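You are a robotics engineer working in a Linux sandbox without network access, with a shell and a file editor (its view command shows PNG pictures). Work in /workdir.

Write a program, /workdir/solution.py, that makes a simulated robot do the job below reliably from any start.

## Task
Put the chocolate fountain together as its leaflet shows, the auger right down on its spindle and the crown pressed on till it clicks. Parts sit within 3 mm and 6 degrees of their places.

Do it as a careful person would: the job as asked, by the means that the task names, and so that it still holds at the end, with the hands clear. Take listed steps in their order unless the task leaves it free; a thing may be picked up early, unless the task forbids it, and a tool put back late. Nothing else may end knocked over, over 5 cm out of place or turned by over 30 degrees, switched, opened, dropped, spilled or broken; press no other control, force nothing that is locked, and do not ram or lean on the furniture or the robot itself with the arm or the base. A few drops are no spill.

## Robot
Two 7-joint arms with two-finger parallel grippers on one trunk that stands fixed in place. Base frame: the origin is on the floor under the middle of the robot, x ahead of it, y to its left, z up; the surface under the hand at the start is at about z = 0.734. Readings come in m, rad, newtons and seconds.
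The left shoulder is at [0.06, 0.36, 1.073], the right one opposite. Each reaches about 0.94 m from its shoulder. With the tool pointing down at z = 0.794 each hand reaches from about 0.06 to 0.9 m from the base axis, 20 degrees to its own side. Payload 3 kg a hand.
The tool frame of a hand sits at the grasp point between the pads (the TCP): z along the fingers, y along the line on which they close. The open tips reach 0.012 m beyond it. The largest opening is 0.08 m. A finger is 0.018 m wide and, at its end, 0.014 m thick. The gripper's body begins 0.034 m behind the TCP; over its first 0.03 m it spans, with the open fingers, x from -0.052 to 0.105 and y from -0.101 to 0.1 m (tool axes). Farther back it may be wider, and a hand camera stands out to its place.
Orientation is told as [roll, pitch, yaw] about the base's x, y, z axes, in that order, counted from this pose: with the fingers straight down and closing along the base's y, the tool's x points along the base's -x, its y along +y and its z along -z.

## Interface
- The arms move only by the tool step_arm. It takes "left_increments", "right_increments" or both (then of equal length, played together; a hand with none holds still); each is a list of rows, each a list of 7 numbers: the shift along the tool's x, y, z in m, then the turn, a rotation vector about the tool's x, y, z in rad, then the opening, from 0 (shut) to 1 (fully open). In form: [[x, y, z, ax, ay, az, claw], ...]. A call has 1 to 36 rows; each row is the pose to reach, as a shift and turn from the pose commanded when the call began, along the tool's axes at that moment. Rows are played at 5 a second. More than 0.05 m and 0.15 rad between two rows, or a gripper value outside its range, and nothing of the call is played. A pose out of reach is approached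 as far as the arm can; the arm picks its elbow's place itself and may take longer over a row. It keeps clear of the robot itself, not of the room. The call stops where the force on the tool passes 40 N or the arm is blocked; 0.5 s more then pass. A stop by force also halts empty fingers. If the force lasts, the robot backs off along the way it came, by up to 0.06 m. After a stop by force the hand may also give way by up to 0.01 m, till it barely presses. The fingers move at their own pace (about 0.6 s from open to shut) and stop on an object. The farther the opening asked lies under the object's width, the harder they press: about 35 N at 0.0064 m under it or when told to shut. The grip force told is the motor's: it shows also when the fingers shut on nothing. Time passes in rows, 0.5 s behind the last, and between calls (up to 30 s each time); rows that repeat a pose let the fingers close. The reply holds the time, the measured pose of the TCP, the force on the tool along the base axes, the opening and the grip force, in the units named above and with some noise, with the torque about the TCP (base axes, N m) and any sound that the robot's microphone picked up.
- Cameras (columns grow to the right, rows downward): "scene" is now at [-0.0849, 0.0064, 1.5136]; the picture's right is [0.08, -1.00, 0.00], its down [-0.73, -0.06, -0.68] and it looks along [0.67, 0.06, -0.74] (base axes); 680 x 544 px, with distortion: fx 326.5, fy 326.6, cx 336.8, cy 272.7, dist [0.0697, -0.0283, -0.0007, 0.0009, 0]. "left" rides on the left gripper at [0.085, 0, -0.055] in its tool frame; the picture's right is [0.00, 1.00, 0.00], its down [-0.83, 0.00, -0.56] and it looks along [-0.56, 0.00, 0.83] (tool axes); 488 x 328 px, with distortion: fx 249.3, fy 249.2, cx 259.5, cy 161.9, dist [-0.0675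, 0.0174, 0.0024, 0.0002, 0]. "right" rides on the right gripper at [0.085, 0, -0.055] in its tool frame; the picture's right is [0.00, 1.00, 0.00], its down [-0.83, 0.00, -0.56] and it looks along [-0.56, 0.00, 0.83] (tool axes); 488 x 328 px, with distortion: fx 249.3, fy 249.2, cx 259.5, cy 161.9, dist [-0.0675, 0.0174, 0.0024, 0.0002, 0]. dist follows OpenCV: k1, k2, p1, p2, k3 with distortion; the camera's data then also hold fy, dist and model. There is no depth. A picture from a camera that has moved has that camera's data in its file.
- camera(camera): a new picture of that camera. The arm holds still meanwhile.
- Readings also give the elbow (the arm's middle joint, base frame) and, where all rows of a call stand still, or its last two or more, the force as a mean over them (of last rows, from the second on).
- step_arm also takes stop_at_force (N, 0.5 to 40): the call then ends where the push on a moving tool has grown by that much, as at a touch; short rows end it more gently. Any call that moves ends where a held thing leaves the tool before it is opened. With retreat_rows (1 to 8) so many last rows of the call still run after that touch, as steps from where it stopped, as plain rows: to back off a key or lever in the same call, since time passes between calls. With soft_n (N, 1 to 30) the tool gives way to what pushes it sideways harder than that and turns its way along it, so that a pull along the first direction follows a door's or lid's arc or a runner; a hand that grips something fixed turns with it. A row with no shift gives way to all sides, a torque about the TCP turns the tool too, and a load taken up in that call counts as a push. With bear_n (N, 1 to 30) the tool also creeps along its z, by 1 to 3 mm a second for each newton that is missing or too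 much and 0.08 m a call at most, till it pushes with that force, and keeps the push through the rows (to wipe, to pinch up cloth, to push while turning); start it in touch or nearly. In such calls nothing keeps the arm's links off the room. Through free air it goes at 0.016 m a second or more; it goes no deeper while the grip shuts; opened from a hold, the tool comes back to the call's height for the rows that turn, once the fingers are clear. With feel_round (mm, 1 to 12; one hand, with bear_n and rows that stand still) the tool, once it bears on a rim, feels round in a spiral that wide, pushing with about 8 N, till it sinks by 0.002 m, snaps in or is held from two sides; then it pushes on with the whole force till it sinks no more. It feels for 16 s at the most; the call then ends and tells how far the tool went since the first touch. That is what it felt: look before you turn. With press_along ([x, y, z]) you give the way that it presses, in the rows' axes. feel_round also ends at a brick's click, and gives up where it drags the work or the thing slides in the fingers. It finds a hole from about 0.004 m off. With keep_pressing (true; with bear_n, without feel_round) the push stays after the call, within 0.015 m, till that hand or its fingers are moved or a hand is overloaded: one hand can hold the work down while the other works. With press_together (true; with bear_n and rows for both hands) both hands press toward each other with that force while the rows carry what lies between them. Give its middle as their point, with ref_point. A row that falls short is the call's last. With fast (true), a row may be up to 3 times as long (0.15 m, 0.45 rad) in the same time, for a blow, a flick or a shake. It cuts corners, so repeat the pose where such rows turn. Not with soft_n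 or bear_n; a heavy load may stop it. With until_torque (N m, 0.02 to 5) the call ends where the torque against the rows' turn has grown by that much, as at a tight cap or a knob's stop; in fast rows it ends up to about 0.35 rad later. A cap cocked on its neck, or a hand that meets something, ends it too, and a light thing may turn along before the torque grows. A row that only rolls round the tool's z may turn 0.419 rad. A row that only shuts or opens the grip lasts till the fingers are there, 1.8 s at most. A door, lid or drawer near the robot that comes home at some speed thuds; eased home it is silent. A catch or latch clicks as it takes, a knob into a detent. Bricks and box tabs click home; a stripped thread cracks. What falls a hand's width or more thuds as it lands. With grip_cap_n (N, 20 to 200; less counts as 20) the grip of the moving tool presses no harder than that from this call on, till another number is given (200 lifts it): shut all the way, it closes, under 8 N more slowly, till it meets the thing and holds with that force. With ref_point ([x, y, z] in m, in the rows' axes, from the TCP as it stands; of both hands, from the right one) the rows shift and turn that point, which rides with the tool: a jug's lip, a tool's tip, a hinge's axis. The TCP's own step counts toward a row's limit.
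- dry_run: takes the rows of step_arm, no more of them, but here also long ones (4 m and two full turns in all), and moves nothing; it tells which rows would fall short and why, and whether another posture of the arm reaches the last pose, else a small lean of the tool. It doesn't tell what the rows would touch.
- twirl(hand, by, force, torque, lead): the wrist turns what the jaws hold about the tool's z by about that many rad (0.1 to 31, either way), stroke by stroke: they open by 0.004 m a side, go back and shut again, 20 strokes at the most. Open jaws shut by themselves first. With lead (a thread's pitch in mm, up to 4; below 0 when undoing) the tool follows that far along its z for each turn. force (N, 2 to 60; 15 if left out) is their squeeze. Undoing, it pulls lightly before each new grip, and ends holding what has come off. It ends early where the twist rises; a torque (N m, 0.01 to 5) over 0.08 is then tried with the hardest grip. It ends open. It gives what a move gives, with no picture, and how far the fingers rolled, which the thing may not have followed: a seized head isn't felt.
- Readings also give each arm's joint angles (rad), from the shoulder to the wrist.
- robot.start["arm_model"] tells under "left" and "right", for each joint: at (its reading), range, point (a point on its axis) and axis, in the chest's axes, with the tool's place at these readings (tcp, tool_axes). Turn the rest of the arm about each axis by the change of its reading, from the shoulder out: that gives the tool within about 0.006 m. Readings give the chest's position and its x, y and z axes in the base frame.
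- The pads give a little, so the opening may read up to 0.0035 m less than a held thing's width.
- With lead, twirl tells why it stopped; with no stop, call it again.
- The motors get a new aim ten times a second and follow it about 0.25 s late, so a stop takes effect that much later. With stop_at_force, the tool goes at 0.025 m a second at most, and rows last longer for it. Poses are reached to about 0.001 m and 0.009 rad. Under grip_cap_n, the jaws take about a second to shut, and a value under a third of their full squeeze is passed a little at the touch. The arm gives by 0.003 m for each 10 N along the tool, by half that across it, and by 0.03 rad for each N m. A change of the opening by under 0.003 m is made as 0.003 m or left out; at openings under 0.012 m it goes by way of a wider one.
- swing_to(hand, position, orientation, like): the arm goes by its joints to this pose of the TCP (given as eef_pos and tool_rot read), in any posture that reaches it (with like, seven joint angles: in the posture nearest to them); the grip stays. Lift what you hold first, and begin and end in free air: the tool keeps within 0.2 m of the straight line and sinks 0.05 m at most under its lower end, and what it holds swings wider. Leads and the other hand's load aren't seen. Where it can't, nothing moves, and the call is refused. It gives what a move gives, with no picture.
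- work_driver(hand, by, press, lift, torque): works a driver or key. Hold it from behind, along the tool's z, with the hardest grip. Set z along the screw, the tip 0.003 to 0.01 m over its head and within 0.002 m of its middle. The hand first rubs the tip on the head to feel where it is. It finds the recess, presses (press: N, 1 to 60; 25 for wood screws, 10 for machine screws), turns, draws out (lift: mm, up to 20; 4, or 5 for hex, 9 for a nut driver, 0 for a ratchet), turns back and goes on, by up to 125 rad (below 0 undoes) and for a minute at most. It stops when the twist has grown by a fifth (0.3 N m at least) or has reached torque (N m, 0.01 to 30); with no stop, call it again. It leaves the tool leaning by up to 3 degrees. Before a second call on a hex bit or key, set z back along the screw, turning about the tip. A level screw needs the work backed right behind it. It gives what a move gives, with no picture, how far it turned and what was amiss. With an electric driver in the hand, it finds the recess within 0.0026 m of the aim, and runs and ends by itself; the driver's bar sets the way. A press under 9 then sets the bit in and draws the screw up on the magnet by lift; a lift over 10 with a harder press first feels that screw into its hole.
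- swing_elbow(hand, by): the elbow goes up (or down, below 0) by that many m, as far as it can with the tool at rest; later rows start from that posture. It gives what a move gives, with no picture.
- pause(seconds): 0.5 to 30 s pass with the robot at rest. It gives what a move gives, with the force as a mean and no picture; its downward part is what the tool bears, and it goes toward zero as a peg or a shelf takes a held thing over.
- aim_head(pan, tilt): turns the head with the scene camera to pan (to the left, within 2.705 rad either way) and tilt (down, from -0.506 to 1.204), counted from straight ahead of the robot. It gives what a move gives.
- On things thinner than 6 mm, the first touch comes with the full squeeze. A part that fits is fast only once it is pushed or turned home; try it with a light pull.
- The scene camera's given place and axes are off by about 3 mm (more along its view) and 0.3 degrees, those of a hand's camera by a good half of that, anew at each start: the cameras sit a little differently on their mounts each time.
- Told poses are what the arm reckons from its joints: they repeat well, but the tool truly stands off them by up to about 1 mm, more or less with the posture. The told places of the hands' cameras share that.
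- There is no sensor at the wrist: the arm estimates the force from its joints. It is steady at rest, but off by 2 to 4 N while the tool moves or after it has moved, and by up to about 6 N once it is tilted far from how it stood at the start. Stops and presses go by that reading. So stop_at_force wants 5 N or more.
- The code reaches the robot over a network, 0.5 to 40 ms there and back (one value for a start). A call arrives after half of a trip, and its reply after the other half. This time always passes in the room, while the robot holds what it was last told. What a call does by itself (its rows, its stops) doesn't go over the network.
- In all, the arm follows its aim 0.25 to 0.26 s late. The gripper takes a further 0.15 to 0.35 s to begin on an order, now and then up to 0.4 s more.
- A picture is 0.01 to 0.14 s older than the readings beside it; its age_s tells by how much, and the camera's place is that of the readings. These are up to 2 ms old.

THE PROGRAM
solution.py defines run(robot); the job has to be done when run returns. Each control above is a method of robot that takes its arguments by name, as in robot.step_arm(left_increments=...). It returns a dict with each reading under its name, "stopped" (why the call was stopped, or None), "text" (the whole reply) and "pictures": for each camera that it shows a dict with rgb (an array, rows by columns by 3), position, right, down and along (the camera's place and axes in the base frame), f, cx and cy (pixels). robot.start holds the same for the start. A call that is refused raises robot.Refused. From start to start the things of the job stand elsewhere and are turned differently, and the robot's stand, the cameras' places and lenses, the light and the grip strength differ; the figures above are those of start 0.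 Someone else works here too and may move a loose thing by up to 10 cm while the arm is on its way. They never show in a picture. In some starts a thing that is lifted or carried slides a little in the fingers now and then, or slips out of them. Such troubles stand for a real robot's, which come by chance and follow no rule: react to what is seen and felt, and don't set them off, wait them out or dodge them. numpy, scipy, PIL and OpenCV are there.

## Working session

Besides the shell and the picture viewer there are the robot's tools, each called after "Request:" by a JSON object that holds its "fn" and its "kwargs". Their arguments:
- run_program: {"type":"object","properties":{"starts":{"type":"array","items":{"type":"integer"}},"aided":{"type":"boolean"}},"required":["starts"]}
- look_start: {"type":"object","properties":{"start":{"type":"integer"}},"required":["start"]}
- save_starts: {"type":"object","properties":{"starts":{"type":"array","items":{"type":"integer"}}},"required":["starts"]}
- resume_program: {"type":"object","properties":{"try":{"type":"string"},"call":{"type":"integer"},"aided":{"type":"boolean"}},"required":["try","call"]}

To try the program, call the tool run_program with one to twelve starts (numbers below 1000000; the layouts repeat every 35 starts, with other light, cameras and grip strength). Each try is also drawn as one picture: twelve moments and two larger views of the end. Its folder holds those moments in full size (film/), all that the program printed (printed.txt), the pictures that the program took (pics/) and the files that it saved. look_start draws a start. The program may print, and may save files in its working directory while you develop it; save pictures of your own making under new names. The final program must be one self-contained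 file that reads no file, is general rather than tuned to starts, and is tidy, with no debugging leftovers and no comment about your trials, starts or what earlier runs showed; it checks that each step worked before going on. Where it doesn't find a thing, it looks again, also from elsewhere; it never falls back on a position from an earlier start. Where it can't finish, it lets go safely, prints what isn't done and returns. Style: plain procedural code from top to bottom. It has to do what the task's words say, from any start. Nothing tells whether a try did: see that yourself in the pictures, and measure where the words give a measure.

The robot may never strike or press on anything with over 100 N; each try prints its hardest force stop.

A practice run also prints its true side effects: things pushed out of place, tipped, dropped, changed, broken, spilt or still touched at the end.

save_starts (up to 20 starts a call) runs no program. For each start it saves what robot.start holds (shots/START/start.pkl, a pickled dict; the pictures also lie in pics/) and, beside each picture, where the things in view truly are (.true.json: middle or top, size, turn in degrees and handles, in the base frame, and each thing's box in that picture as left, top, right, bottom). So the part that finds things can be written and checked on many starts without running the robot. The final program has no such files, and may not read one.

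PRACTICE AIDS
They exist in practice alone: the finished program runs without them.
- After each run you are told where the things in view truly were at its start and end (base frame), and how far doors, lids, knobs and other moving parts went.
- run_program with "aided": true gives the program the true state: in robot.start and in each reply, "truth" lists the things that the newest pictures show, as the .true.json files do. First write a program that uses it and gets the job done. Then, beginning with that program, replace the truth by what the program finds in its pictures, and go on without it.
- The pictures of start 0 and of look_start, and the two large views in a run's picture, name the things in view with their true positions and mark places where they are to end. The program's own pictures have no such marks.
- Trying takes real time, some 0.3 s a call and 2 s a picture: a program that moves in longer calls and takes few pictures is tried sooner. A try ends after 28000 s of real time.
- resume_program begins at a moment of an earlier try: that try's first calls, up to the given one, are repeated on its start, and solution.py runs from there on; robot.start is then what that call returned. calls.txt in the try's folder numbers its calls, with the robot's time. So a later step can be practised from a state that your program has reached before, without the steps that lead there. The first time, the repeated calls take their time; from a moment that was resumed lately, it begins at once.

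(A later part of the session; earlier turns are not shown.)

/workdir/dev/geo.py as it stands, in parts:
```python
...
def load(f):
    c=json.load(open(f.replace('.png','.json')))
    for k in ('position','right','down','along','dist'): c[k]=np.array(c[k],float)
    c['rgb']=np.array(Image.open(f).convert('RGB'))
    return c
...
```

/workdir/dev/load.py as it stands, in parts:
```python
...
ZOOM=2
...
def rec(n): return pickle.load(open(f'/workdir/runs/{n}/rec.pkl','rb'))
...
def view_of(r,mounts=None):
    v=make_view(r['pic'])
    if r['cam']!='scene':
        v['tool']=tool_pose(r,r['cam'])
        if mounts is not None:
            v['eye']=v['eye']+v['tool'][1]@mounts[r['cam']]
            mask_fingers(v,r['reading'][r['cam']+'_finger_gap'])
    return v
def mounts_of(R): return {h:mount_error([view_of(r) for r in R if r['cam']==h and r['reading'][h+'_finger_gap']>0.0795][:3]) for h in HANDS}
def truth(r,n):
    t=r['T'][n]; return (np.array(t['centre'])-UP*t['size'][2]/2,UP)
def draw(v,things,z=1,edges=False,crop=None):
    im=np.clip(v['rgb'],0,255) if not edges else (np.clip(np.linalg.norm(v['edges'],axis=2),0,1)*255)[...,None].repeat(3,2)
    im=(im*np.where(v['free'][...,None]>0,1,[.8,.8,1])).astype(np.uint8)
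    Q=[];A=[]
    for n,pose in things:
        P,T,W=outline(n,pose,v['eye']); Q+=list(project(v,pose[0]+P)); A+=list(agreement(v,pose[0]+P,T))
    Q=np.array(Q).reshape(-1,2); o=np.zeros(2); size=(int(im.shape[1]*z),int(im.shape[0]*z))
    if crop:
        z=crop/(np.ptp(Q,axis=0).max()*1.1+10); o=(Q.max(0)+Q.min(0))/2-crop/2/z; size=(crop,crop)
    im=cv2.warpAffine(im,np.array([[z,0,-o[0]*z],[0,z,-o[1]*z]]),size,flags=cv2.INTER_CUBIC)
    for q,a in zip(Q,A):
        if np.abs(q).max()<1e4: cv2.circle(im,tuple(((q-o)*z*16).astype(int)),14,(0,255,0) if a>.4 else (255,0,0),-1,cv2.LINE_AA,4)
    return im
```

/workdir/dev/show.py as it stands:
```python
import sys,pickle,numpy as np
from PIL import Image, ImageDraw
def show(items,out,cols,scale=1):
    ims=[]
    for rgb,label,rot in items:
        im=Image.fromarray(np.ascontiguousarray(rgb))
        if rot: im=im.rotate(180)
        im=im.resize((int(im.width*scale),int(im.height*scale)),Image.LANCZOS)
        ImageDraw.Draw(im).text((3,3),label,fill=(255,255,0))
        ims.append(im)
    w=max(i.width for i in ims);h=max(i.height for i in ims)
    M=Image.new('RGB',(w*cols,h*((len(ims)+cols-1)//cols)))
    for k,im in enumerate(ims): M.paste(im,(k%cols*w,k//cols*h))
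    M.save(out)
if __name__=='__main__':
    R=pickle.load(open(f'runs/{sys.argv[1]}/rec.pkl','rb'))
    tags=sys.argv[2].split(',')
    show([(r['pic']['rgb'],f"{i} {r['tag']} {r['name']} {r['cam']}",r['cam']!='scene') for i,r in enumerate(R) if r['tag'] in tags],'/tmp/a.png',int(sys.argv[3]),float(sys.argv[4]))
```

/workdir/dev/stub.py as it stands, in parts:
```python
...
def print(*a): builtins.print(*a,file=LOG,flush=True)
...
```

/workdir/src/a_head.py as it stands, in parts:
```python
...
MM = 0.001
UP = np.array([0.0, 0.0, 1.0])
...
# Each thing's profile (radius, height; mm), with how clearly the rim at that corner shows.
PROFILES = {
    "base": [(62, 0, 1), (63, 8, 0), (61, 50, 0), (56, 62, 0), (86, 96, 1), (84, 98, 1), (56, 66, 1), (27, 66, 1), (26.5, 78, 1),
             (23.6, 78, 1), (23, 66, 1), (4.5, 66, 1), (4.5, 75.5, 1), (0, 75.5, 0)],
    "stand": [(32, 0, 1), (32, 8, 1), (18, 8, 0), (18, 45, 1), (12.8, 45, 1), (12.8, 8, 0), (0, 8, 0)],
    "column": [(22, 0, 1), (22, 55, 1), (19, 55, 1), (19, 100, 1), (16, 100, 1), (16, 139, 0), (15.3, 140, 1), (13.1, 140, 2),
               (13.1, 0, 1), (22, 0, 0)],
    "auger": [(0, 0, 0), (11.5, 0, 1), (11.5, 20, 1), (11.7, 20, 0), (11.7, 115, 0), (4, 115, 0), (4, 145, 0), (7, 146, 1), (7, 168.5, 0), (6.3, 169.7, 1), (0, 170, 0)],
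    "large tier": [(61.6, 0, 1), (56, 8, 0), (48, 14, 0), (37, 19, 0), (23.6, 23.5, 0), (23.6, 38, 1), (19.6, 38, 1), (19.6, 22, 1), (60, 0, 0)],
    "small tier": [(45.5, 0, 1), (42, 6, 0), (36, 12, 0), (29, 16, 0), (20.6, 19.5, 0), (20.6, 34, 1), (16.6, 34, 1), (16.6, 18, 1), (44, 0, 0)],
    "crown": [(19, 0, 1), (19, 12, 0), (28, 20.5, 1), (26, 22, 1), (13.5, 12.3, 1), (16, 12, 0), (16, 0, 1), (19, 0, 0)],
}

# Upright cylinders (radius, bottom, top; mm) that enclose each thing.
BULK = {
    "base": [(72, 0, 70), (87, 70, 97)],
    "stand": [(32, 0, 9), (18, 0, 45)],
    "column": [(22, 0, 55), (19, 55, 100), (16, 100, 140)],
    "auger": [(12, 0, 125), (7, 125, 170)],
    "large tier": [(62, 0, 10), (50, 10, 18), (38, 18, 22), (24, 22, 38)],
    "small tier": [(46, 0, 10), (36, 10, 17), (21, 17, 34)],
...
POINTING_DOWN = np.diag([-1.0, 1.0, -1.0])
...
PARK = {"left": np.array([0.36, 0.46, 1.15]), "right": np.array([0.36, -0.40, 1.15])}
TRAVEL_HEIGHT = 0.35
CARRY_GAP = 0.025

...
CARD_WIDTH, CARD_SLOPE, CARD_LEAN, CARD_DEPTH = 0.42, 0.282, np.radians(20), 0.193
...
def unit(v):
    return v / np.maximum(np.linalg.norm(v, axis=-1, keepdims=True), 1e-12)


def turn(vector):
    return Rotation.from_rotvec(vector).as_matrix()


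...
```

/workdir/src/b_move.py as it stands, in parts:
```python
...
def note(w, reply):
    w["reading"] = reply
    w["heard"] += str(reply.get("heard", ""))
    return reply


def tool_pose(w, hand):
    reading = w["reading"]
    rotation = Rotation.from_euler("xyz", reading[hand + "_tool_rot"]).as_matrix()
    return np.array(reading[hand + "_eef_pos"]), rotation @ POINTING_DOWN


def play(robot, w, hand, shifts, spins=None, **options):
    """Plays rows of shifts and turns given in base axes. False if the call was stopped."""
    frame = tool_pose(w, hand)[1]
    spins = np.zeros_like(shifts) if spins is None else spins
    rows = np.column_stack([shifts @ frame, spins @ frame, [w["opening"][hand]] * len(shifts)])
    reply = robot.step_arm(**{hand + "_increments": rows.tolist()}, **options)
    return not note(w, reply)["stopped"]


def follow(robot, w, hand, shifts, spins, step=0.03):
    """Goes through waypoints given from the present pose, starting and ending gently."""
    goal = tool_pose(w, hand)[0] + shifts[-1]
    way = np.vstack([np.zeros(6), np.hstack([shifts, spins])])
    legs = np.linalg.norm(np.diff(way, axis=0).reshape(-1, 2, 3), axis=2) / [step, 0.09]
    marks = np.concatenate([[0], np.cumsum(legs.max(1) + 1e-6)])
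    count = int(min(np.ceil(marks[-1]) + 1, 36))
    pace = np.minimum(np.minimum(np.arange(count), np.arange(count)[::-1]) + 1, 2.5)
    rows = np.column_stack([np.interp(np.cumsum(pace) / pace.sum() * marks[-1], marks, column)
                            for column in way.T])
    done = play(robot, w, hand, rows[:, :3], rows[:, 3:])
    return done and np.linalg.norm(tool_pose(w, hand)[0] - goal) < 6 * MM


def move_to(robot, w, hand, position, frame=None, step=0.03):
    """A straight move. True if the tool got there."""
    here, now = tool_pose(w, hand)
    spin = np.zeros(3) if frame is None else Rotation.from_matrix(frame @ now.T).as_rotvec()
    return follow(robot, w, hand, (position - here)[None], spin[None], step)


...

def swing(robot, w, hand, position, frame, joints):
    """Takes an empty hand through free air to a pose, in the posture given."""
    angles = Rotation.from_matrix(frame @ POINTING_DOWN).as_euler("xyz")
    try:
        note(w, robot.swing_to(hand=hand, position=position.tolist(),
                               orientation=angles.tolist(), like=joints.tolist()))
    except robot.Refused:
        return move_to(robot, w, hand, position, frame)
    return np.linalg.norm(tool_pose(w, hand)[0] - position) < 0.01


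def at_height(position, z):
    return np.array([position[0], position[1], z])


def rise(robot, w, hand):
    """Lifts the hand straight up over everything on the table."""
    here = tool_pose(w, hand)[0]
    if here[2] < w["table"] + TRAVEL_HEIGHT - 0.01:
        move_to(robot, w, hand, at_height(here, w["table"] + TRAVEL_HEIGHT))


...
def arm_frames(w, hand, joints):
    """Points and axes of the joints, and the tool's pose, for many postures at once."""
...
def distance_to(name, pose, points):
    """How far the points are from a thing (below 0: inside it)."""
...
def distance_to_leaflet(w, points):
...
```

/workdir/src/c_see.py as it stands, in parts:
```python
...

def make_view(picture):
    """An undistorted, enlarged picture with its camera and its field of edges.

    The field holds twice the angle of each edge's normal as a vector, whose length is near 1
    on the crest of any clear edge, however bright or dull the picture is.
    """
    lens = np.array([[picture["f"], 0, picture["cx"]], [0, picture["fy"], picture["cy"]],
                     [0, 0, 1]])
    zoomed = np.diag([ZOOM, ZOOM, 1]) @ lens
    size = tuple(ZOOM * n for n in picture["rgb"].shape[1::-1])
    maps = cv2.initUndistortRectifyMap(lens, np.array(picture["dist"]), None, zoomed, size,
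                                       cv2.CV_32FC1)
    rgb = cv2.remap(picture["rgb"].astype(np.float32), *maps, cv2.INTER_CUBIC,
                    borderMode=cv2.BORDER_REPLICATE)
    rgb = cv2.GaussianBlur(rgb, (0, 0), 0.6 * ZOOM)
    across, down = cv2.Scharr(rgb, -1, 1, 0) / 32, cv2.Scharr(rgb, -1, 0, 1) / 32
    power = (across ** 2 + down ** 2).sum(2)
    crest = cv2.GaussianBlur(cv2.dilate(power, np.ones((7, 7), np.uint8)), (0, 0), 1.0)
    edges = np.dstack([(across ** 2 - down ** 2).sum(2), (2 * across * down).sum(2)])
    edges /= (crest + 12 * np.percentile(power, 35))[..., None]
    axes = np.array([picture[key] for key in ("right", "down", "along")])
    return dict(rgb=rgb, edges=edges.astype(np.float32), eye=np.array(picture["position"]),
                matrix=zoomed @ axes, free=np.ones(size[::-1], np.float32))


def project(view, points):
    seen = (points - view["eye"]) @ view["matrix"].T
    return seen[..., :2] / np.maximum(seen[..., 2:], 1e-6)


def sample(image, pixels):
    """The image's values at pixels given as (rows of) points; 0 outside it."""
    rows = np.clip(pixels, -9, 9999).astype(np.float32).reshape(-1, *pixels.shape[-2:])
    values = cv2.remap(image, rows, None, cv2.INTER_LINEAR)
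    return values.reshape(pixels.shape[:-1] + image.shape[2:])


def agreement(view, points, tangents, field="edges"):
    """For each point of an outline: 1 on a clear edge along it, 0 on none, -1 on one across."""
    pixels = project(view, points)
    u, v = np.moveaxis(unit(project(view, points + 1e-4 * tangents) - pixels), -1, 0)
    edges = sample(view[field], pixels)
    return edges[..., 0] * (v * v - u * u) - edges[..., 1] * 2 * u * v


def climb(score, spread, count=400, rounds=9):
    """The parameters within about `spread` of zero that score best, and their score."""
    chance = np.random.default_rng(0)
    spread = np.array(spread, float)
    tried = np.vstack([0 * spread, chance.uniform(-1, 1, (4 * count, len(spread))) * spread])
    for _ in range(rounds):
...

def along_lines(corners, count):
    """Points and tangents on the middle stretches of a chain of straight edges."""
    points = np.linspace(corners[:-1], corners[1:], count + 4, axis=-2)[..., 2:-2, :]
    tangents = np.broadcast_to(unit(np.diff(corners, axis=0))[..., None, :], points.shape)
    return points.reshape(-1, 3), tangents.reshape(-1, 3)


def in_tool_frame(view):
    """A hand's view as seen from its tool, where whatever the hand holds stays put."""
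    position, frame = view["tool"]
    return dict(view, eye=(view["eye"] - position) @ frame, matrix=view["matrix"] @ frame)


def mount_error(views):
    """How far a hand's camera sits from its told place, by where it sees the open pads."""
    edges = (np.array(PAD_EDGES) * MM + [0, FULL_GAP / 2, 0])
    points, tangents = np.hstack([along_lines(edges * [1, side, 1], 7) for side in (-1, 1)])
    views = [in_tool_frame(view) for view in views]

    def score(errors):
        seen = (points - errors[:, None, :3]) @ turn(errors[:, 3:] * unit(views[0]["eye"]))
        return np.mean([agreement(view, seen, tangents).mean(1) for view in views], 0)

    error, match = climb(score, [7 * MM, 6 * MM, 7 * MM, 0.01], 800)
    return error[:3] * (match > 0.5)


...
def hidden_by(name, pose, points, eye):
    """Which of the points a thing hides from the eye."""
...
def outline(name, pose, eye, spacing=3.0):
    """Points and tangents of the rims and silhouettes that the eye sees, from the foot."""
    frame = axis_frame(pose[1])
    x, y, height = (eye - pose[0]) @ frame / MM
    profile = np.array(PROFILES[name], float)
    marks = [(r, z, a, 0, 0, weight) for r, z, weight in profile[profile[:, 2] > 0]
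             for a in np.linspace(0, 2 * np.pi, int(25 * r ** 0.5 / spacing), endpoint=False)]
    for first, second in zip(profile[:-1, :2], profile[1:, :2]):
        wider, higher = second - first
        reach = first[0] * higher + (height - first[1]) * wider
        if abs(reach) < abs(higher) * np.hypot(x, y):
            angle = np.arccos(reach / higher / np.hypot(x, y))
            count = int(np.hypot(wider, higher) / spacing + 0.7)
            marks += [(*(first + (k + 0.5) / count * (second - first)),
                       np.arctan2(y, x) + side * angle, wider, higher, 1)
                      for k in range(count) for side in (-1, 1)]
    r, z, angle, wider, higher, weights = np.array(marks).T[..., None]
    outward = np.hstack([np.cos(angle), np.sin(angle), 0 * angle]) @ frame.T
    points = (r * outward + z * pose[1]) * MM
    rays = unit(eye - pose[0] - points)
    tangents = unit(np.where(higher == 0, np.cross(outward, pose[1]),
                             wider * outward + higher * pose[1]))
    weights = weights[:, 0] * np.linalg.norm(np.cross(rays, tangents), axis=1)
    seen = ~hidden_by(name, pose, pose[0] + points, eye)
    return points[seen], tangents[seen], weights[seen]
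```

View /tmp/a.png

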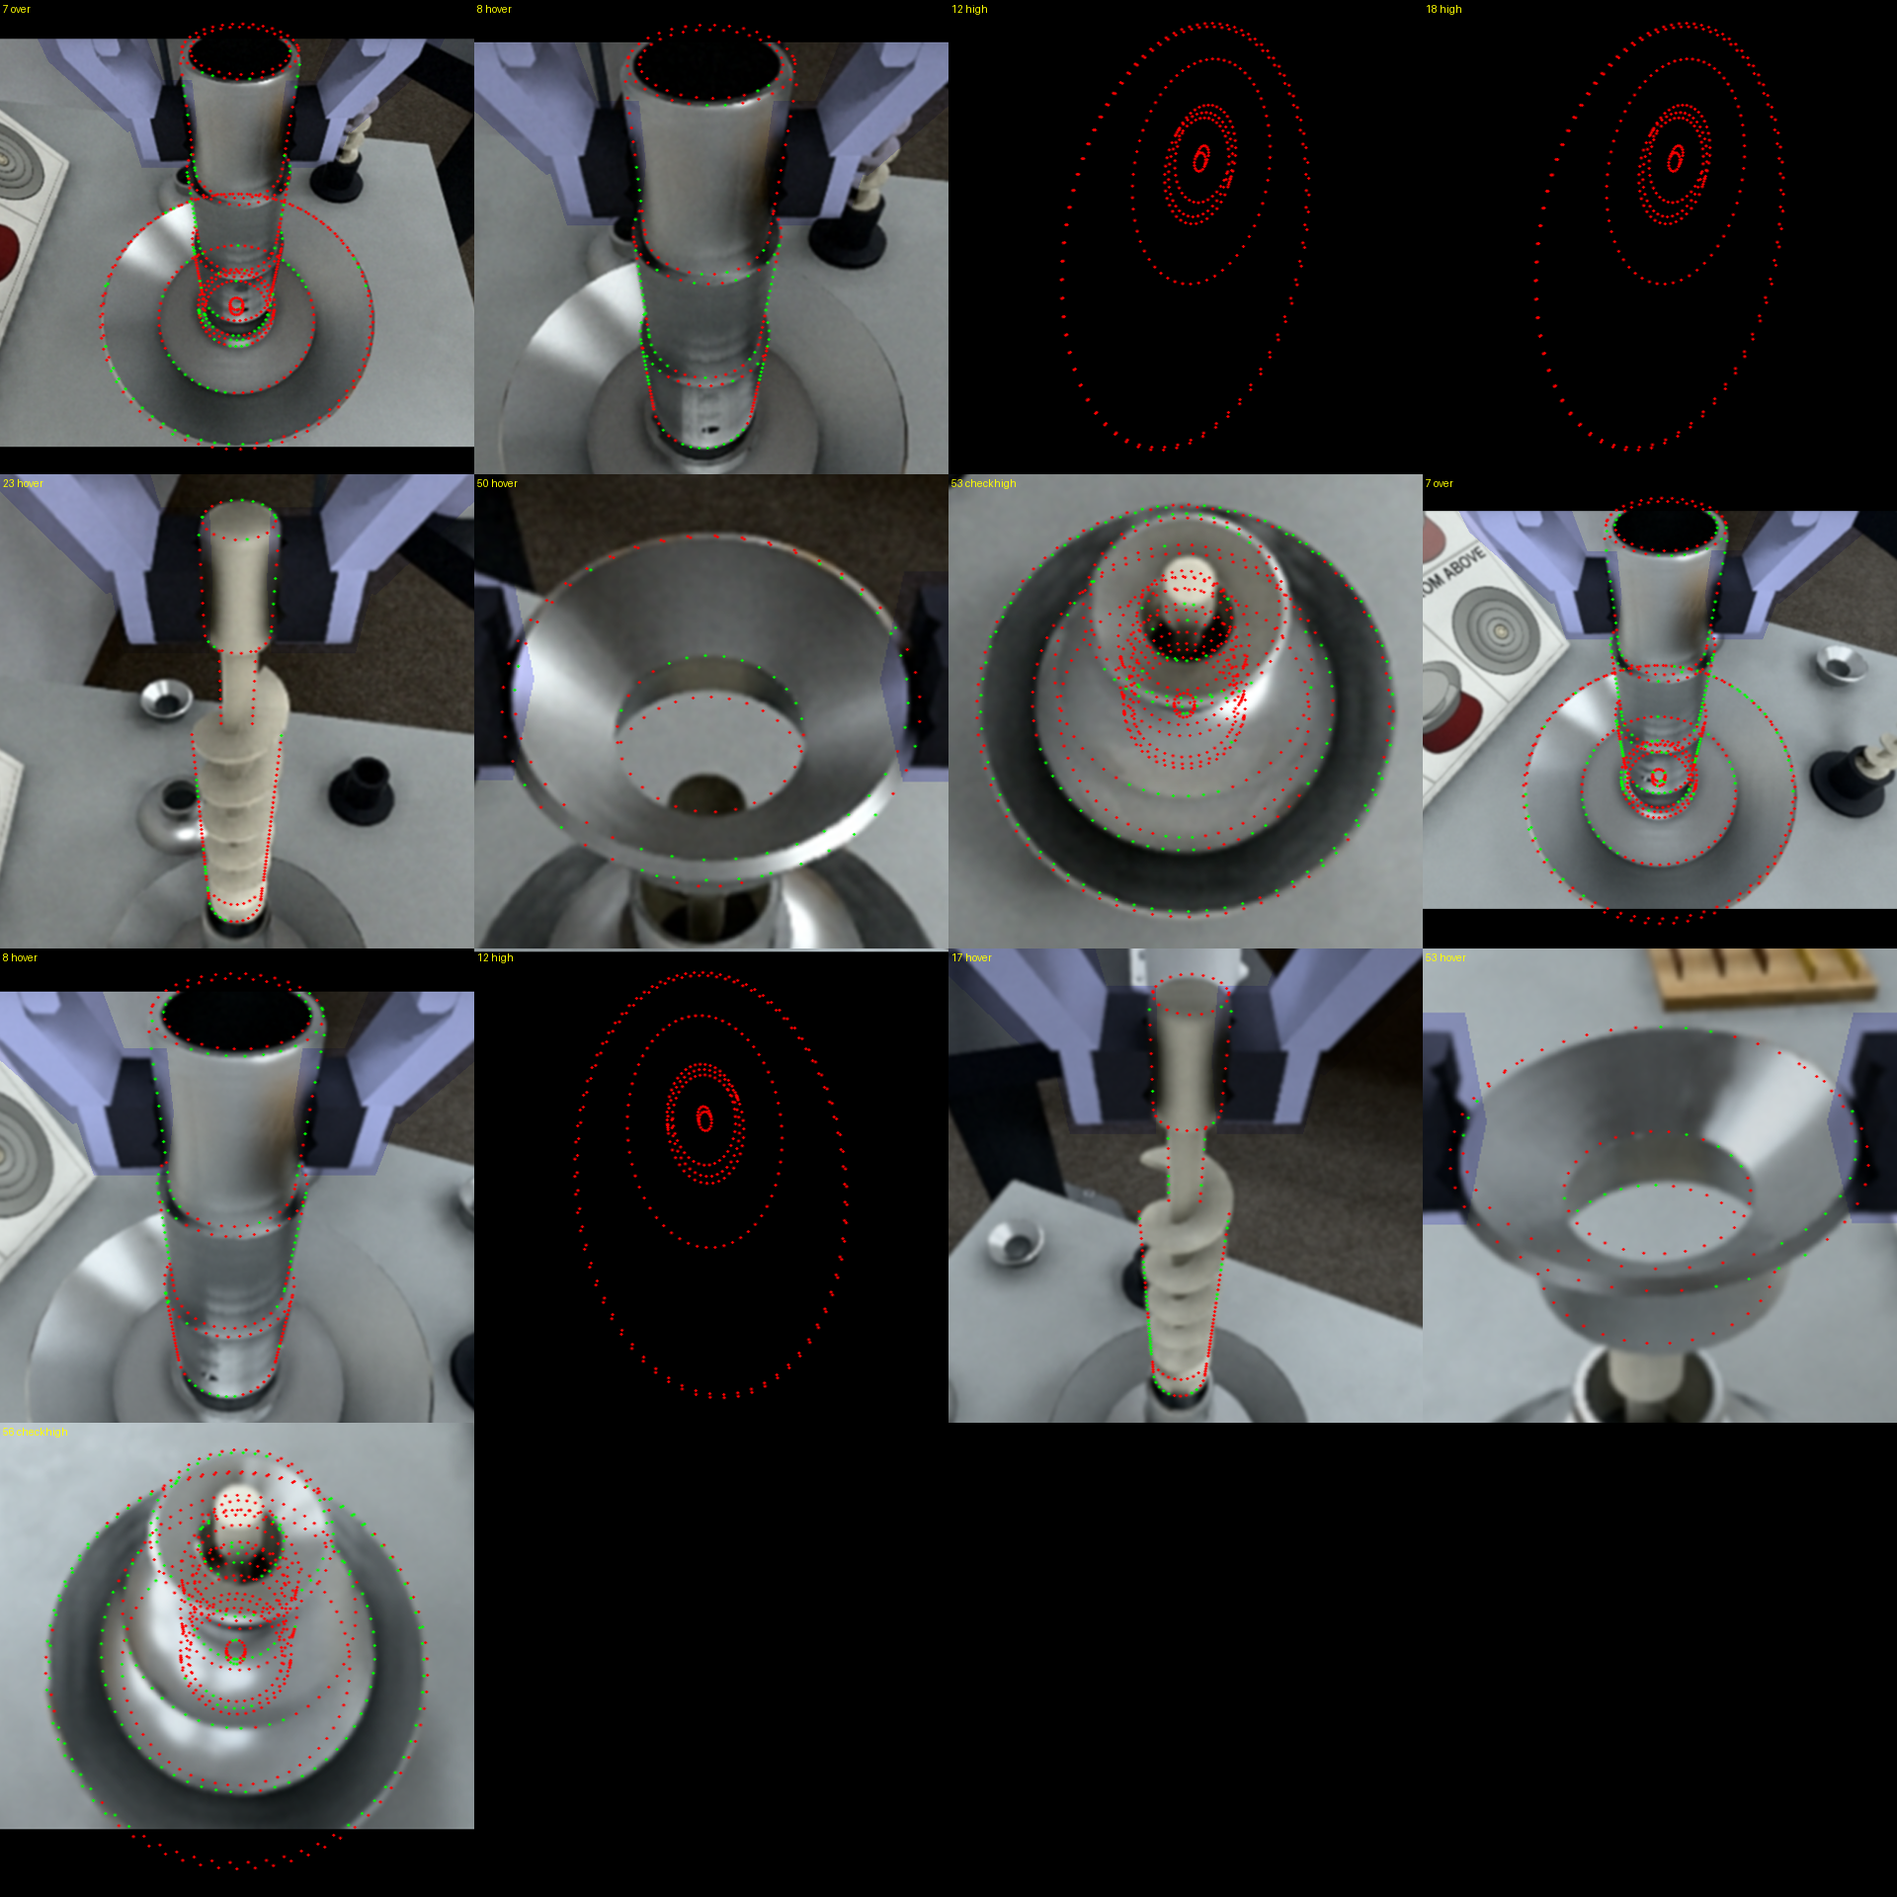

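```bash
cd /workdir && python3 - <<'EOF'
s=open('src/c_see.py').read()
a=s.index('def make_view'); b=s.index('def project')
s=s[:a]+'''def edge_field(image):
    """Twice the angle of each edge's normal, as a vector that is about 1 long on the crest of
    any clear edge, however bright or dull the picture is."""
    across, down = (np.atleast_3d(cv2.Scharr(image, -1, *way)) for way in ((1, 0), (0, 1)))
    power = (across ** 2 + down ** 2).sum(2)
    crest = cv2.GaussianBlur(cv2.dilate(power, np.ones((7, 7), np.uint8)), (0, 0), 1.0)
    grain = 12 * float(np.percentile(power[::4, ::4], 35)) + 1e-9
    field = np.dstack([(across ** 2 - down ** 2).sum(2), (2 * across * down).sum(2)])
    return field / (crest + grain)[..., None]


def make_view(picture):
    """An undistorted, enlarged picture with its camera, its edges and its edges of colour."""
    lens = np.array([[picture["f"], 0, picture["cx"]], [0, picture["fy"], picture["cy"]],
                     [0, 0, 1]])
    zoomed = np.diag([ZOOM, ZOOM, 1]) @ lens
    size = tuple(ZOOM * n for n in picture["rgb"].shape[1::-1])
    maps = cv2.initUndistortRectifyMap(lens, np.array(picture["dist"]), None, zoomed, size,
                                       cv2.CV_32FC1)
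    rgb = cv2.remap(picture["rgb"].astype(np.float32), *maps, cv2.INTER_CUBIC,
                    borderMode=cv2.BORDER_REPLICATE)
    rgb = cv2.GaussianBlur(rgb, (0, 0), 0.6 * ZOOM)
    warmth = cv2.GaussianBlur(np.log((rgb[..., 0] + 40) / (rgb[..., 2] + 40)), (0, 0), 0.7 * ZOOM)
    edges = edge_field(rgb)
    axes = np.array([picture[key] for key in ("right", "down", "along")])
    return dict(rgb=rgb, edges=edges, tints=0.4 * edges + 0.8 * edge_field(warmth),
                eye=np.array(picture["position"]), matrix=zoomed @ axes,
                free=np.ones(size[::-1], np.float32))


'''+s[b:]
s+='''

def visible_outline(view, name, pose, others, spacing=3.0):
    """The outline, with no weight where fingers, other things or the picture's frame hide it."""
    points, tangents, weights = outline(name, pose, view["eye"], spacing)
    weights = weights / weights.sum() * sample(view["free"], project(view, pose[0] + points))
    for other, place in others.items():
        if other != name and weights.any():
            weights = weights * ~hidden_by(other, place, pose[0] + points, view["eye"])
    return points[weights > 0], tangents[weights > 0], weights[weights > 0]


def fit(views, name, pose, others, shift, tilt=(0, 0, 0), pivot=0.0, count=240):
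    """The pose near the given one that matches the views best, and how well it does (0 to 1).

    shift (mm) and tilt (degrees) bound the search along and about the views' x, y and z;
    the thing tilts about the point `pivot` up its axis.
    """
    field = "tints" if name == "auger" else "edges"
    bounds = np.concatenate([np.multiply(shift, MM), np.radians(tilt)])
    for spread in (bounds, np.minimum(bounds, [1.5 * MM] * 3 + [0.02] * 3)):
        outlines = [(view, *visible_outline(view, name, pose, others)) for view in views]
        total = sum(weights.sum() for *_, weights in outlines)
        if total < 0.1:
            return pose, 0.0
        lever = pivot * pose[1]

        def score(changes):
            turned = turn(-changes[:, 3:])
            middles = pose[0] + lever + changes[:, None, :3]
            return sum(agreement(view, middles + (points - lever) @ turned, tangents @ turned,
                                 field) @ weights
                       for view, points, tangents, weights in outlines if len(points)) / total

        change, match = climb(score, spread, count, 7)
        axis = turn(change[3:]) @ pose[1]
        pose = (pose[0] + lever + change[:3] - pivot * axis, axis)
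    return pose, match
'''
open('src/c_see.py','w').write(s)
EOF
cat > dev/v4.py <<'EOF'
# refine profile dims
from load import *
runs=sorted(os.path.basename(os.path.dirname(f)) for f in glob.glob('runs/009*/rec.pkl'))
S={n:[] for n in PROFILES}
def cropview(v,n,pose):
    q=project(v,pose[0]+outline(n,pose,v['eye'])[0]); lo=np.clip(q.min(0)-30,0,None).astype(int); hi=(q.max(0)+30).astype(int)
    u={k:v[k][lo[1]:hi[1],lo[0]:hi[0]].copy() for k in ('tints' if n=='auger' else 'edges','free')}
    return dict(u,eye=v['eye'],matrix=np.array([[1,0,-lo[0]],[0,1,-lo[1]],[0,0,1]])@v['matrix'])
for rn in runs:
    R=rec(rn); M=mounts_of(R)
    for i,r in enumerate(R):
        if r['tag'] not in('high','near','at','hover','check','over'): continue
        v=view_of(r,M); th={n:truth(r,n) for n in PROFILES if n in r['T'] and r['T'][n]['tilt']==0}
        for n in th:
            if n not in r['fresh']+['stand'] or np.linalg.norm(th[n][0]-v['eye'])>(.42 if n=='base' else .33): continue
            if visible_outline(v,n,th[n],th)[2].sum()<.5 or (r['tag']=='over' and n!='base'): continue
            S[n].append((cropview(v,n,th[n]),th))
pickle.dump(S,open('/tmp/S.pkl','wb')); print({n:len(S[n]) for n in S})
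EOF
cat > dev/v5.py <<'EOF'
from load import *
S=pickle.load(open('/tmp/S.pkl','rb'))
for n in sys.argv[1:]:
    V=S[n][::max(1,len(S[n])//45)]; fld='tints' if n=='auger' else 'edges'
    PROFILES[n]=np.array(PROFILES[n],float)
    for it in range(2):
        F=[fit([v],n,th[n],th,(.7,.7,.7) if it else (.7,.7,0),count=96)[0] for v,th in V]
        E=np.array([f[0]-th[n][0] for f,(v,th) in zip(F,V)])/MM; print(n,'err',E.mean(0),E.std(0))
        m=np.median(E[:,2])*MM*UP
        near=[{o:p for o,p in th.items() if o!=n and hidden_by(o,p,f[0]+outline(n,f,v['eye'])[0],v['eye']).any()} for f,(v,th) in zip(F,V)]
        def total():
            t=0
            for f,(v,_),th in zip(F,V,near):
                P,T,W=visible_outline(v,n,f,th); t+=agreement(v,f[0]+P,T,fld)@W/W.sum()
            return t/len(V)
        best=total(); print(best)
        for st in ((2,1,.4) if it==0 else (.5,.2)):
          for k in range(len(PROFILES[n])-1):
            for c in (0,1):
                if PROFILES[n][k,c]==0: continue
                for sg in (1,-1):
                    PROFILES[n][k,c]+=sg*st; t=total()
                    if t>best+.0012: best=t; break
                    PROFILES[n][k,c]-=sg*st
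        print(n,round(best,3),[tuple(round(x,1) for x in p) for p in PROFILES[n].tolist()],flush=True)
EOF
time python3 dev/v4.py; (OMP_NUM_THREADS=1 python3 dev/v5.py base crown 'small tier' > /tmp/o1 & OMP_NUM_THREADS=1 python3 dev/v5.py column auger 'large tier' stand >/tmp/o2; wait); cat /tmp/o1 /tmp/o2
```

```text
{'base': 64, 'stand': 40, 'column': 89, 'auger': 72, 'large tier': 36, 'small tier': 56, 'crown': 49}
base err [ 0.15 -0.04  0.  ] [0.76 0.77 0.  ]
0.39524955024029035
base 0.421 [(62.0, 0.0, 1.0), (63.0, 8.0, 0.0), (59.0, 50.0, 0.0), (56.0, 62.0, 0.0), (86.0, 96.0, 1.0), (84.0, 98.4, 1.0), (56.0, 66.0, 1.0), (27.0, 66.0, 1.0), (24.1, 80.6, 1.0), (23.6, 78.0, 1.0), (23.0, 66.0, 1.0), (4.5, 66.0, 1.0), (4.5, 75.5, 1.0), (0.0, 75.5, 0.0)]
base err [ 0.17 -0.05 -0.1 ] [0.72 0.75 0.93]
0.4477202977617545
base 0.449 [(61.5, 0.0, 1.0), (63.0, 8.0, 0.0), (59.0, 50.0, 0.0), (56.0, 62.0, 0.0), (86.0, 96.0, 1.0), (84.0, 98.4, 1.0), (56.0, 66.0, 1.0), (27.0, 66.0, 1.0), (24.1, 80.6, 1.0), (23.6, 78.0, 1.0), (23.0, 66.0, 1.0), (4.5, 66.0, 1.0), (4.5, 75.5, 1.0), (0.0, 75.5, 0.0)]
crown err [-0.02 -0.06  0.  ] [0.64 0.64 0.  ]
0.44914907471296744
crown 0.473 [(17.0, 0.0, 1.0), (19.0, 12.0, 0.0), (28.0, 20.5, 1.0), (26.0, 22.0, 1.0), (13.5, 12.3, 1.0), (16.0, 12.0, 0.0), (18.0, 0.0, 1.0), (19.0, 0.0, 0.0)]
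crown err [ 0.04 -0.18  0.1 ] [0.6  0.58 0.73]
0.495611636180291
crown 0.506 [(17.2, 0.0, 1.0), (19.0, 12.0, 0.0), (28.0, 20.7, 1.0), (26.0, 22.0, 1.0), (13.5, 12.1, 1.0), (16.0, 12.0, 0.0), (18.0, 0.0, 1.0), (19.0, 0.0, 0.0)]
small tier err [ 0.18 -0.01  0.  ] [0.56 0.59 0.  ]
0.5603349807972041
small tier 0.587 [(45.5, 0.0, 1.0), (44.0, 6.0, 0.0), (36.0, 12.0, 0.0), (29.0, 16.0, 0.0), (20.6, 19.5, 0.0), (20.6, 34.0, 1.0), (16.6, 34.0, 1.0), (16.6, 19.0, 1.0), (44.0, 0.0, 0.0)]
small tier err [ 0.23 -0.02 -0.37] [0.56 0.56 0.53]
0.6037399752949881
small tier 0.604 [(45.5, 0.0, 1.0), (44.0, 6.0, 0.0), (36.0, 12.0, 0.0), (29.0, 16.0, 0.0), (20.6, 19.5, 0.0), (20.6, 34.0, 1.0), (16.6, 34.0, 1.0), (16.6, 19.0, 1.0), (44.0, 0.0, 0.0)]
column err [0.14 0.19 0.  ] [0.57 0.58 0.  ]
0.44324258667208605
column 0.452 [(22.0, 0.0, 1.0), (22.0, 55.0, 1.0), (19.0, 55.0, 1.0), (19.0, 100.0, 1.0), (16.0, 100.0, 1.0), (16.0, 141.0, 0.0), (13.3, 140.0, 1.0), (13.1, 140.0, 2.0), (13.1, 0.0, 1.0), (22.0, 0.0, 0.0)]
column err [0.27 0.15 0.58] [0.59 0.65 0.85]
0.514042516518701
column 0.524 [(22.0, 0.0, 1.0), (22.0, 55.0, 1.0), (19.0, 55.0, 1.0), (19.0, 100.0, 1.0), (16.0, 100.0, 1.0), (16.0, 141.0, 0.0), (13.3, 140.0, 1.0), (13.3, 140.0, 2.0), (13.1, 0.0, 1.0), (22.0, 0.0, 0.0)]
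auger err [-0.05  0.26  0.  ] [0.63 0.62 0.  ]
0.4371361565414771
auger 0.455 [(0.0, 0.0, 0.0), (11.5, 0.0, 1.0), (9.5, 20.0, 1.0), (12.7, 20.0, 0.0), (11.7, 115.0, 0.0), (4.0, 115.0, 0.0), (4.0, 145.0, 0.0), (7.0, 146.0, 1.0), (7.0, 168.5, 0.0), (6.3, 169.7, 1.0), (0.0, 170.0, 0.0)]
auger err [0.09 0.33 0.77] [0.65 0.69 0.97]
0.47753367697746707
auger 0.478 [(0.0, 0.0, 0.0), (11.5, 0.0, 1.0), (9.5, 20.0, 1.0), (12.7, 20.0, 0.0), (11.7, 115.0, 0.0), (4.0, 115.0, 0.0), (4.0, 145.0, 0.0), (7.0, 146.0, 1.0), (7.0, 168.5, 0.0), (6.3, 169.7, 1.0), (0.0, 170.0, 0.0)]
large tier err [0.15 0.   0.  ] [0.45 0.45 0.  ]
0.5890580752715953
large tier 0.623 [(61.6, 0.0, 1.0), (59.0, 9.6, 0.0), (48.0, 14.0, 0.0), (37.0, 19.0, 0.0), (23.6, 23.5, 0.0), (23.6, 38.0, 1.0), (19.6, 38.0, 1.0), (19.6, 23.0, 1.0), (60.0, 0.0, 0.0)]
large tier err [ 0.18 -0.01 -0.17] [0.38 0.4  0.59]
0.6504051302763973
large tier 0.65 [(61.6, 0.0, 1.0), (59.0, 9.6, 0.0), (48.0, 14.0, 0.0), (37.0, 19.0, 0.0), (23.6, 23.5, 0.0), (23.6, 38.0, 1.0), (19.6, 38.0, 1.0), (19.6, 23.0, 1.0), (60.0, 0.0, 0.0)]
stand err [0.27 0.16 0.  ] [0.67 0.86 0.  ]
0.5278188016250657
stand 0.545 [(32.0, 0.0, 1.0), (32.0, 7.0, 1.0), (18.0, 10.0, 0.0), (18.0, 45.0, 1.0), (12.8, 45.0, 1.0), (12.8, 8.0, 0.0), (0.0, 8.0, 0.0)]
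stand err [ 0.26  0.06 -0.63] [0.61 0.92 0.77]
0.5619749145712698
stand 0.562 [(32.0, 0.0, 1.0), (32.0, 7.0, 1.0), (18.0, 10.0, 0.0), (18.0, 45.0, 1.0), (12.8, 45.0, 1.0), (12.8, 8.0, 0.0), (0.0, 8.0, 0.0)]
real	0m43.087s
user	0m42.019s
sys	0m5.275s
```

```bash
cd /workdir && python3 - <<'EOF'
s=open('src/a_head.py').read()
a=s.index('PROFILES = {'); b=s.index('# Upright cylinders')
s=s[:a]+'''PROFILES = {
    "base": [(61.7, 0, 1), (63, 8, 0), (59, 50, 0), (56, 62, 0), (86, 96, 1), (84, 98.2, 1),
             (56, 66, 1.5), (27, 66, 0.5), (26.5, 78, 0), (23.8, 79, 1), (23, 66, 0),
             (4.5, 66, 0.5), (4.5, 75.5, 0.5), (0, 75.5, 0)],
    "stand": [(32, 0, 1), (32, 7.6, 1), (18, 8, 0), (18, 45, 0.5), (12.8, 45, 0.5),
              (12.8, 8, 0), (0, 8, 0)],
    "column": [(22, 0, 1), (22, 55, 1), (19, 55, 1), (19, 100, 1), (16, 100, 1), (16, 139, 0),
               (15.3, 140, 1), (13.2, 140, 3), (13.2, 0, 1), (22, 0, 0)],
    "auger": [(0, 0, 0), (11.5, 0, 2), (11.5, 20, 0), (11.9, 22, 0), (11.7, 115, 0), (4, 115, 0),
              (4, 145, 0), (7, 146, 1), (7, 168.5, 0), (6.3, 169.8, 1), (0, 170, 0)],
    "large tier": [(61.6, 0, 1), (56, 8, 0), (48, 14, 0), (37, 19, 0), (23.6, 23.5, 0),
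                   (23.6, 38, 1), (19.6, 38, 1), (19.6, 22.7, 1), (60, 0, 0)],
    "small tier": [(45.5, 0, 1), (42, 6, 0), (36, 12, 0), (29, 16, 0), (20.6, 19.5, 0),
                   (20.6, 34, 1), (16.6, 34, 1), (16.6, 18.7, 1), (44, 0, 0)],
    "crown": [(19.2, 0, 1), (19.2, 12, 0), (28, 20.6, 1), (26, 22, 1), (13.5, 12.1, 1.5),
              (16, 12, 0), (16, 2.5, 0), (17.2, 0, 0.7), (19.2, 0, 0)],
}

'''+s[b:]
s=s.replace('''"base": [(72, 0, 70), (87, 70, 97)]''','''"base": [(68, 0, 70), (87, 70, 99)]''')
s=s.replace("TRAVEL_HEIGHT = 0.35\n","TABLE_GUESS = 0.73\nTRAVEL_HEIGHT = 0.35\n")
open('src/a_head.py','w').write(s)

s=open('src/b_move.py').read()
a=s.index('def swing('); b=s.index('def at_height')
s=s[:a]+'''def swing(robot, w, hand, position, frame, joints):
    """Takes an empty hand through free air to a pose, in the posture given, by short legs."""
    here, start = tool_pose(w, hand)[0], np.array(w["reading"][hand + "_joint angles"])
    shares = np.linspace(0, 1, int(np.abs(joints - start).max() / 1.3) + 2)[1:]
    postures = start + np.outer(shares, joints - start)
    _, _, places, frames = arm_frames(w, hand, postures)
    places[:, 2] = np.maximum(places[:, 2], min(here[2], position[2]) + 0.03)
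    places[-1], frames[-1] = position, frame
    angles = Rotation.from_matrix(frames @ POINTING_DOWN).as_euler("xyz")
    for place, orientation, posture in zip(places.tolist(), angles.tolist(), postures.tolist()):
        try:
            reply = robot.swing_to(hand=hand, position=place, orientation=orientation,
                                   like=posture)
        except robot.Refused:
            continue
        if note(w, reply)["stopped"]:
            return False
    return is_at(w, hand, position, frame)


'''+s[b:]
s=s.replace('''def play(''','''def is_at(w, hand, position, frame):
    here, now = tool_pose(w, hand)
    return np.linalg.norm(here - position) < 6 * MM and np.linalg.norm(now - frame) < 0.06


def play(''')
s=s.replace('''    goal = tool_pose(w, hand)[0] + shifts[-1]
''','''    here, now = tool_pose(w, hand)
''').replace('''    return done and np.linalg.norm(tool_pose(w, hand)[0] - goal) < 6 * MM''','''    return done and is_at(w, hand, here + shifts[-1], turn(spins[-1]) @ now)''')
open('src/b_move.py','w').write(s)
EOF
python3 - <<'EOF'
import json,numpy as np
np.set_printoptions(precision=2,suppress=True,linewidth=170)
D={}
for s in range(35):
    T={}
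    for c in ['scene','left','right']:
        for t in json.load(open(f'/workdir/shots/{s}/pics/000_{c}.true.json'))['things']: T.setdefault(t['name'],t)
    if 'fountain leaflet' not in T: continue
    a=np.radians(T['fountain leaflet']['yaw']+90); b=np.array([np.cos(a),np.sin(a)]); l=np.array([-b[1],b[0]])
    D.setdefault('yaw',[]).append([np.degrees(a),0])
    for n,t in T.items():
        d=np.subtract(t['centre'],T['fountain base']['centre'])[:2]; D.setdefault(n,[]).append([d@b,d@l])
for n,v in D.items(): print(n,len(v),np.min(v,0),np.max(v,0))
EOF
```

```text
yaw 16 [-59.   0.] [-27.   0.]
fountain base 16 [0. 0.] [0. 0.]
fountain column 16 [-0.23 -0.15] [0.19 0.25]
fountain auger 16 [-0.19 -0.22] [ 0.02 -0.07]
large fountain tier 16 [-0.07  0.19] [0.15 0.27]
small fountain tier 16 [-0.02 -0.27] [ 0.21 -0.12]
fountain crown 16 [-0.19 -0.32] [ 0.1  -0.17]
fountain leaflet 16 [ 0.22 -0.15] [0.41 0.09]
auger stand 15 [-0.19 -0.22] [ 0.02 -0.07]
```

```bash
cd /workdir && python3 - <<'EOF'
s=open('src/c_see.py').read()
a=s.index('def project'); b=s.index('def along_lines')
s=s[:a]+'''def project(view, points):
    matrix = np.column_stack([view["matrix"], -view["matrix"] @ view["eye"]])
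    pixels = cv2.perspectiveTransform(np.asarray(points, np.float32).reshape(1, -1, 3), matrix)
    return pixels.reshape(*points.shape[:-1], 2)


def sample(view, layer, points):
    """The layer's values where (rows of) points show; 0 outside the picture."""
    pixels = project(view, points).reshape(-1, points.shape[-2], 2)
    values = cv2.remap(view[layer], pixels, None, cv2.INTER_LINEAR)
    return values.reshape(points.shape[:-1] + view[layer].shape[2:])


def expected_edges(view, points, tangents, weights):
    """What the edge field holds at points that lie on edges along these tangents, weighted."""
    u, v = unit(project(view, points + 0.5 * MM * tangents) - project(view, points)).T
    return (np.column_stack([v * v - u * u, -2 * u * v]) * weights[:, None]).astype(np.float32)


def agreement(view, layer, rows, expected):
    """How well each row of points lies on the edges expected."""
    return sample(view, layer, rows).reshape(len(rows), -1) @ expected.ravel()


'''+s[b:]
s=s.replace('''    views = [in_tool_frame(view) for view in views]
''','''    views = [in_tool_frame(view) for view in views]
    expected = expected_edges(views[0], points, tangents, np.ones(len(points)) / len(points))
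''').replace('agreement(view, seen, tangents).mean(1) for','agreement(view, "edges", seen, expected) for')
a=s.index('def visible_outline')
s=s[:a]+'''def visible_outline(view, name, pose, others):
    """The outline without what fingers, other things or the picture's frame hide."""
    points, tangents, weights = outline(name, pose, view["eye"])
    places = pose[0] + points
    weights = weights * sample(view, "free", places)
    weights[(places - view["eye"]) @ view["matrix"][2] < 0.02] = 0
    for other, place in others.items():
        if other != name and weights.any():
            weights[hidden_by(other, place, places, view["eye"])] = 0
    seen = weights > 0
    return points[seen], expected_edges(view, places, tangents, weights)[seen], weights.sum()


def layer_for(name):
    return "tints" if name == "auger" else "edges"


def fit(views, name, pose, others, shift, tilt=(0, 0, 0), pivot=0.0, count=240):
    """The pose near the given one that matches the views best, and how well it does (0 to 1).

    shift (mm) and tilt (degrees) bound the search along and about the views' x, y and z;
    the thing tilts about the point `pivot` up its axis.
    """
    bounds = np.concatenate([np.multiply(shift, MM), np.radians(tilt)])
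    for spread in (bounds, np.minimum(bounds, [1.5 * MM] * 3 + [0.02] * 3)):
        outlines = [(view, *visible_outline(view, name, pose, others)) for view in views]
        total = sum(share for *_, share in outlines)
        if total < 0.05:
            return pose, 0.0
        lever = pivot * pose[1]

        def score(changes):
            middles, turned = pose[0] + lever + changes[:, None, :3], turn(-changes[:, 3:])
            return sum(agreement(view, layer_for(name), middles + (points - lever) @ turned, edges)
                       for view, points, edges, share in outlines if share) / total

        change, match = climb(score, spread, count, 7)
        axis = turn(change[3:]) @ pose[1]
        pose = (pose[0] + lever + change[:3] - pivot * axis, axis)
    return pose, match


def search(w, views, name, rests, middle, radius, step=3 * MM, keep=8):
    """The likeliest poses of a thing round a place, best first, each with its match.

    rests lists the ways it may rest there, as (height of its foot, axis).
    """
    others = {other: pose for other, pose in w["things"].items() if other != name}
    soft = [dict(view, soft=cv2.GaussianBlur(view[layer_for(name)], (0, 0), 1.2)
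                 * view["free"][..., None]) for view in views]
    tile = (np.mgrid[-20:20, -20:20, :1].reshape(3, -1).T * step).astype(np.float32)
    count = int(np.ceil(radius / (40 * step) - 0.5))
    corners = np.mgrid[-count:count + 1, -count:count + 1, :1].reshape(3, -1).T * 40 * step
    size, half = BULK[name][0][0] * MM, BULK[name][-1][2] * MM / 2
    peaks = []
    for corner in corners[np.linalg.norm(corners, axis=1) < radius + 20 * step]:
        for height, axis in rests:
            foot = at_height(middle + corner, height)
            match, seen = 0, 0.5
            for view in soft:
                points, tangents, weights = outline(name, (foot, axis), view["eye"], 6.0)
                rows = tile[:, None] + (foot + points).astype(np.float32)
                edges = expected_edges(view, foot + points, tangents, weights)
                match = match + agreement(view, "soft", rows, edges)
                seen = seen + sample(view, "free", rows[:, ::9]).mean(1)
            middles = foot + half * axis + tile
            room = [distance_to(other, pose, middles) for other, pose in others.items()]
            room = np.min(room + [distance_to_leaflet(w, middles)], 0)
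            match = match / seen * (room > min(size, half) - 5 * MM)
            peaks.append((match.max(), (foot + tile[match.argmax()], axis)))
    peaks = sorted(peaks, key=lambda peak: -peak[0])[:keep]
    fits = [fit(views, name, pose, others, (3, 3, 0), (0, 0, 6 * (abs(pose[1][2]) < 0.99)), half, 96)
            for _, pose in peaks]
    return sorted(fits, key=lambda found: -found[1])


def find_leaflet(w, view):
    """The middle of the front foot of the card behind the base, and the way that it leans."""
    top = CARD_SLOPE * np.array([np.sin(CARD_LEAN), 0, np.cos(CARD_LEAN)])
    side = np.array([0, CARD_WIDTH / 2, 0])
    points, tangents = along_lines(np.array([side, side + top, top - side, -side, side]), 20)
    weights = np.ones(len(points)) / len(points)
    view = dict(view, soft=cv2.GaussianBlur(view["edges"], (0, 0), 1.5))
    feet = w["things"]["base"][0] + np.mgrid[-10:70, -70:70, :1].reshape(3, -1).T * 6 * MM
    best = (0.0,)
    for yaw in np.radians(np.arange(-80, 80, 2.5)):
        frame = turn(yaw * UP)
        edges = expected_edges(view, feet.mean(0) + points @ frame.T, tangents @ frame.T, weights)
        match = agreement(view, "soft", feet[:, None] + points @ frame.T, edges)
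        if match.max() > best[0]:
            best = (match.max(), feet[match.argmax()], frame[:, 0])
    return best
'''
s=s.replace("return points[seen], tangents[seen], weights[seen]","return points[seen], tangents[seen], weights[seen] / weights[seen].sum()")
open('src/c_see.py','w').write(s)
s=open('dev/load.py').read()
s=s.replace("A+=list(agreement(v,pose[0]+P,T))","A+=list((sample(v,layer_for(n),pose[0]+P)*expected_edges(v,pose[0]+P,T,np.ones(len(P)))).sum(1))")
open('dev/load.py','w').write(s)
EOF
cat > dev/s1.py <<'EOF'
from load import *
runs=sorted(os.path.basename(os.path.dirname(f)) for f in glob.glob('runs/00[89]*/rec.pkl'))
for rn in runs:
    r=rec(rn)[0]; v=view_of(r); w=dict(things={},leaflet=None,table=TABLE_GUESS); t0=time.time()
    F=search(w,[v],'base',[(TABLE_GUESS,UP)],np.array([.65,.05,0]),.45,4*MM); t1=time.time()
    w['things']['base']=F[0][0]
    m,foot,back=find_leaflet(w,v); t=r['T'].get('leaflet')
    o=''
    if t:
        a=np.radians(t['yaw']+90); b=np.array([np.cos(a),np.sin(a),0]); o=f"{(foot-(np.array(t['centre'])-b*0.0965))[:2]/MM} {np.degrees(np.cross(b,back)[2]):.1f}"
    print(rn,(F[0][0][0]-truth(r,'base')[0])/MM,np.array([f[1] for f in F[:3]]),'%.2f'%m,o,'%.1f %.1f'%(t1-t0,time.time()-t1))
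EOF
python3 dev/s1.py
```

```text
Traceback (most recent call last):
  File "/workdir/dev/s1.py", line 5, in <module>
    F=search(w,[v],'base',[(TABLE_GUESS,UP)],np.array([.65,.05,0]),.45,4*MM); t1=time.time()
  File "/workdir/src/c_see.py", line 210, in search
    fits = [fit(views, name, pose, others, (3, 3, 0), (0, 0, 6 * (abs(pose[1][2]) < 0.99)), half, 96)
            ~~~^^^^^^^^^^^^^^^^^^^^^^^^^^^^^^^^^^^^^^^^^^^^^^^^^^^^^^^^^^^^^^^^^^^^^^^^^^^^^^^^^^^^^^
  File "/workdir/src/c_see.py", line 175, in fit
    change, match = climb(score, spread, count, 7)
                    ^^^^^
NameError: name 'climb' is not defined
```

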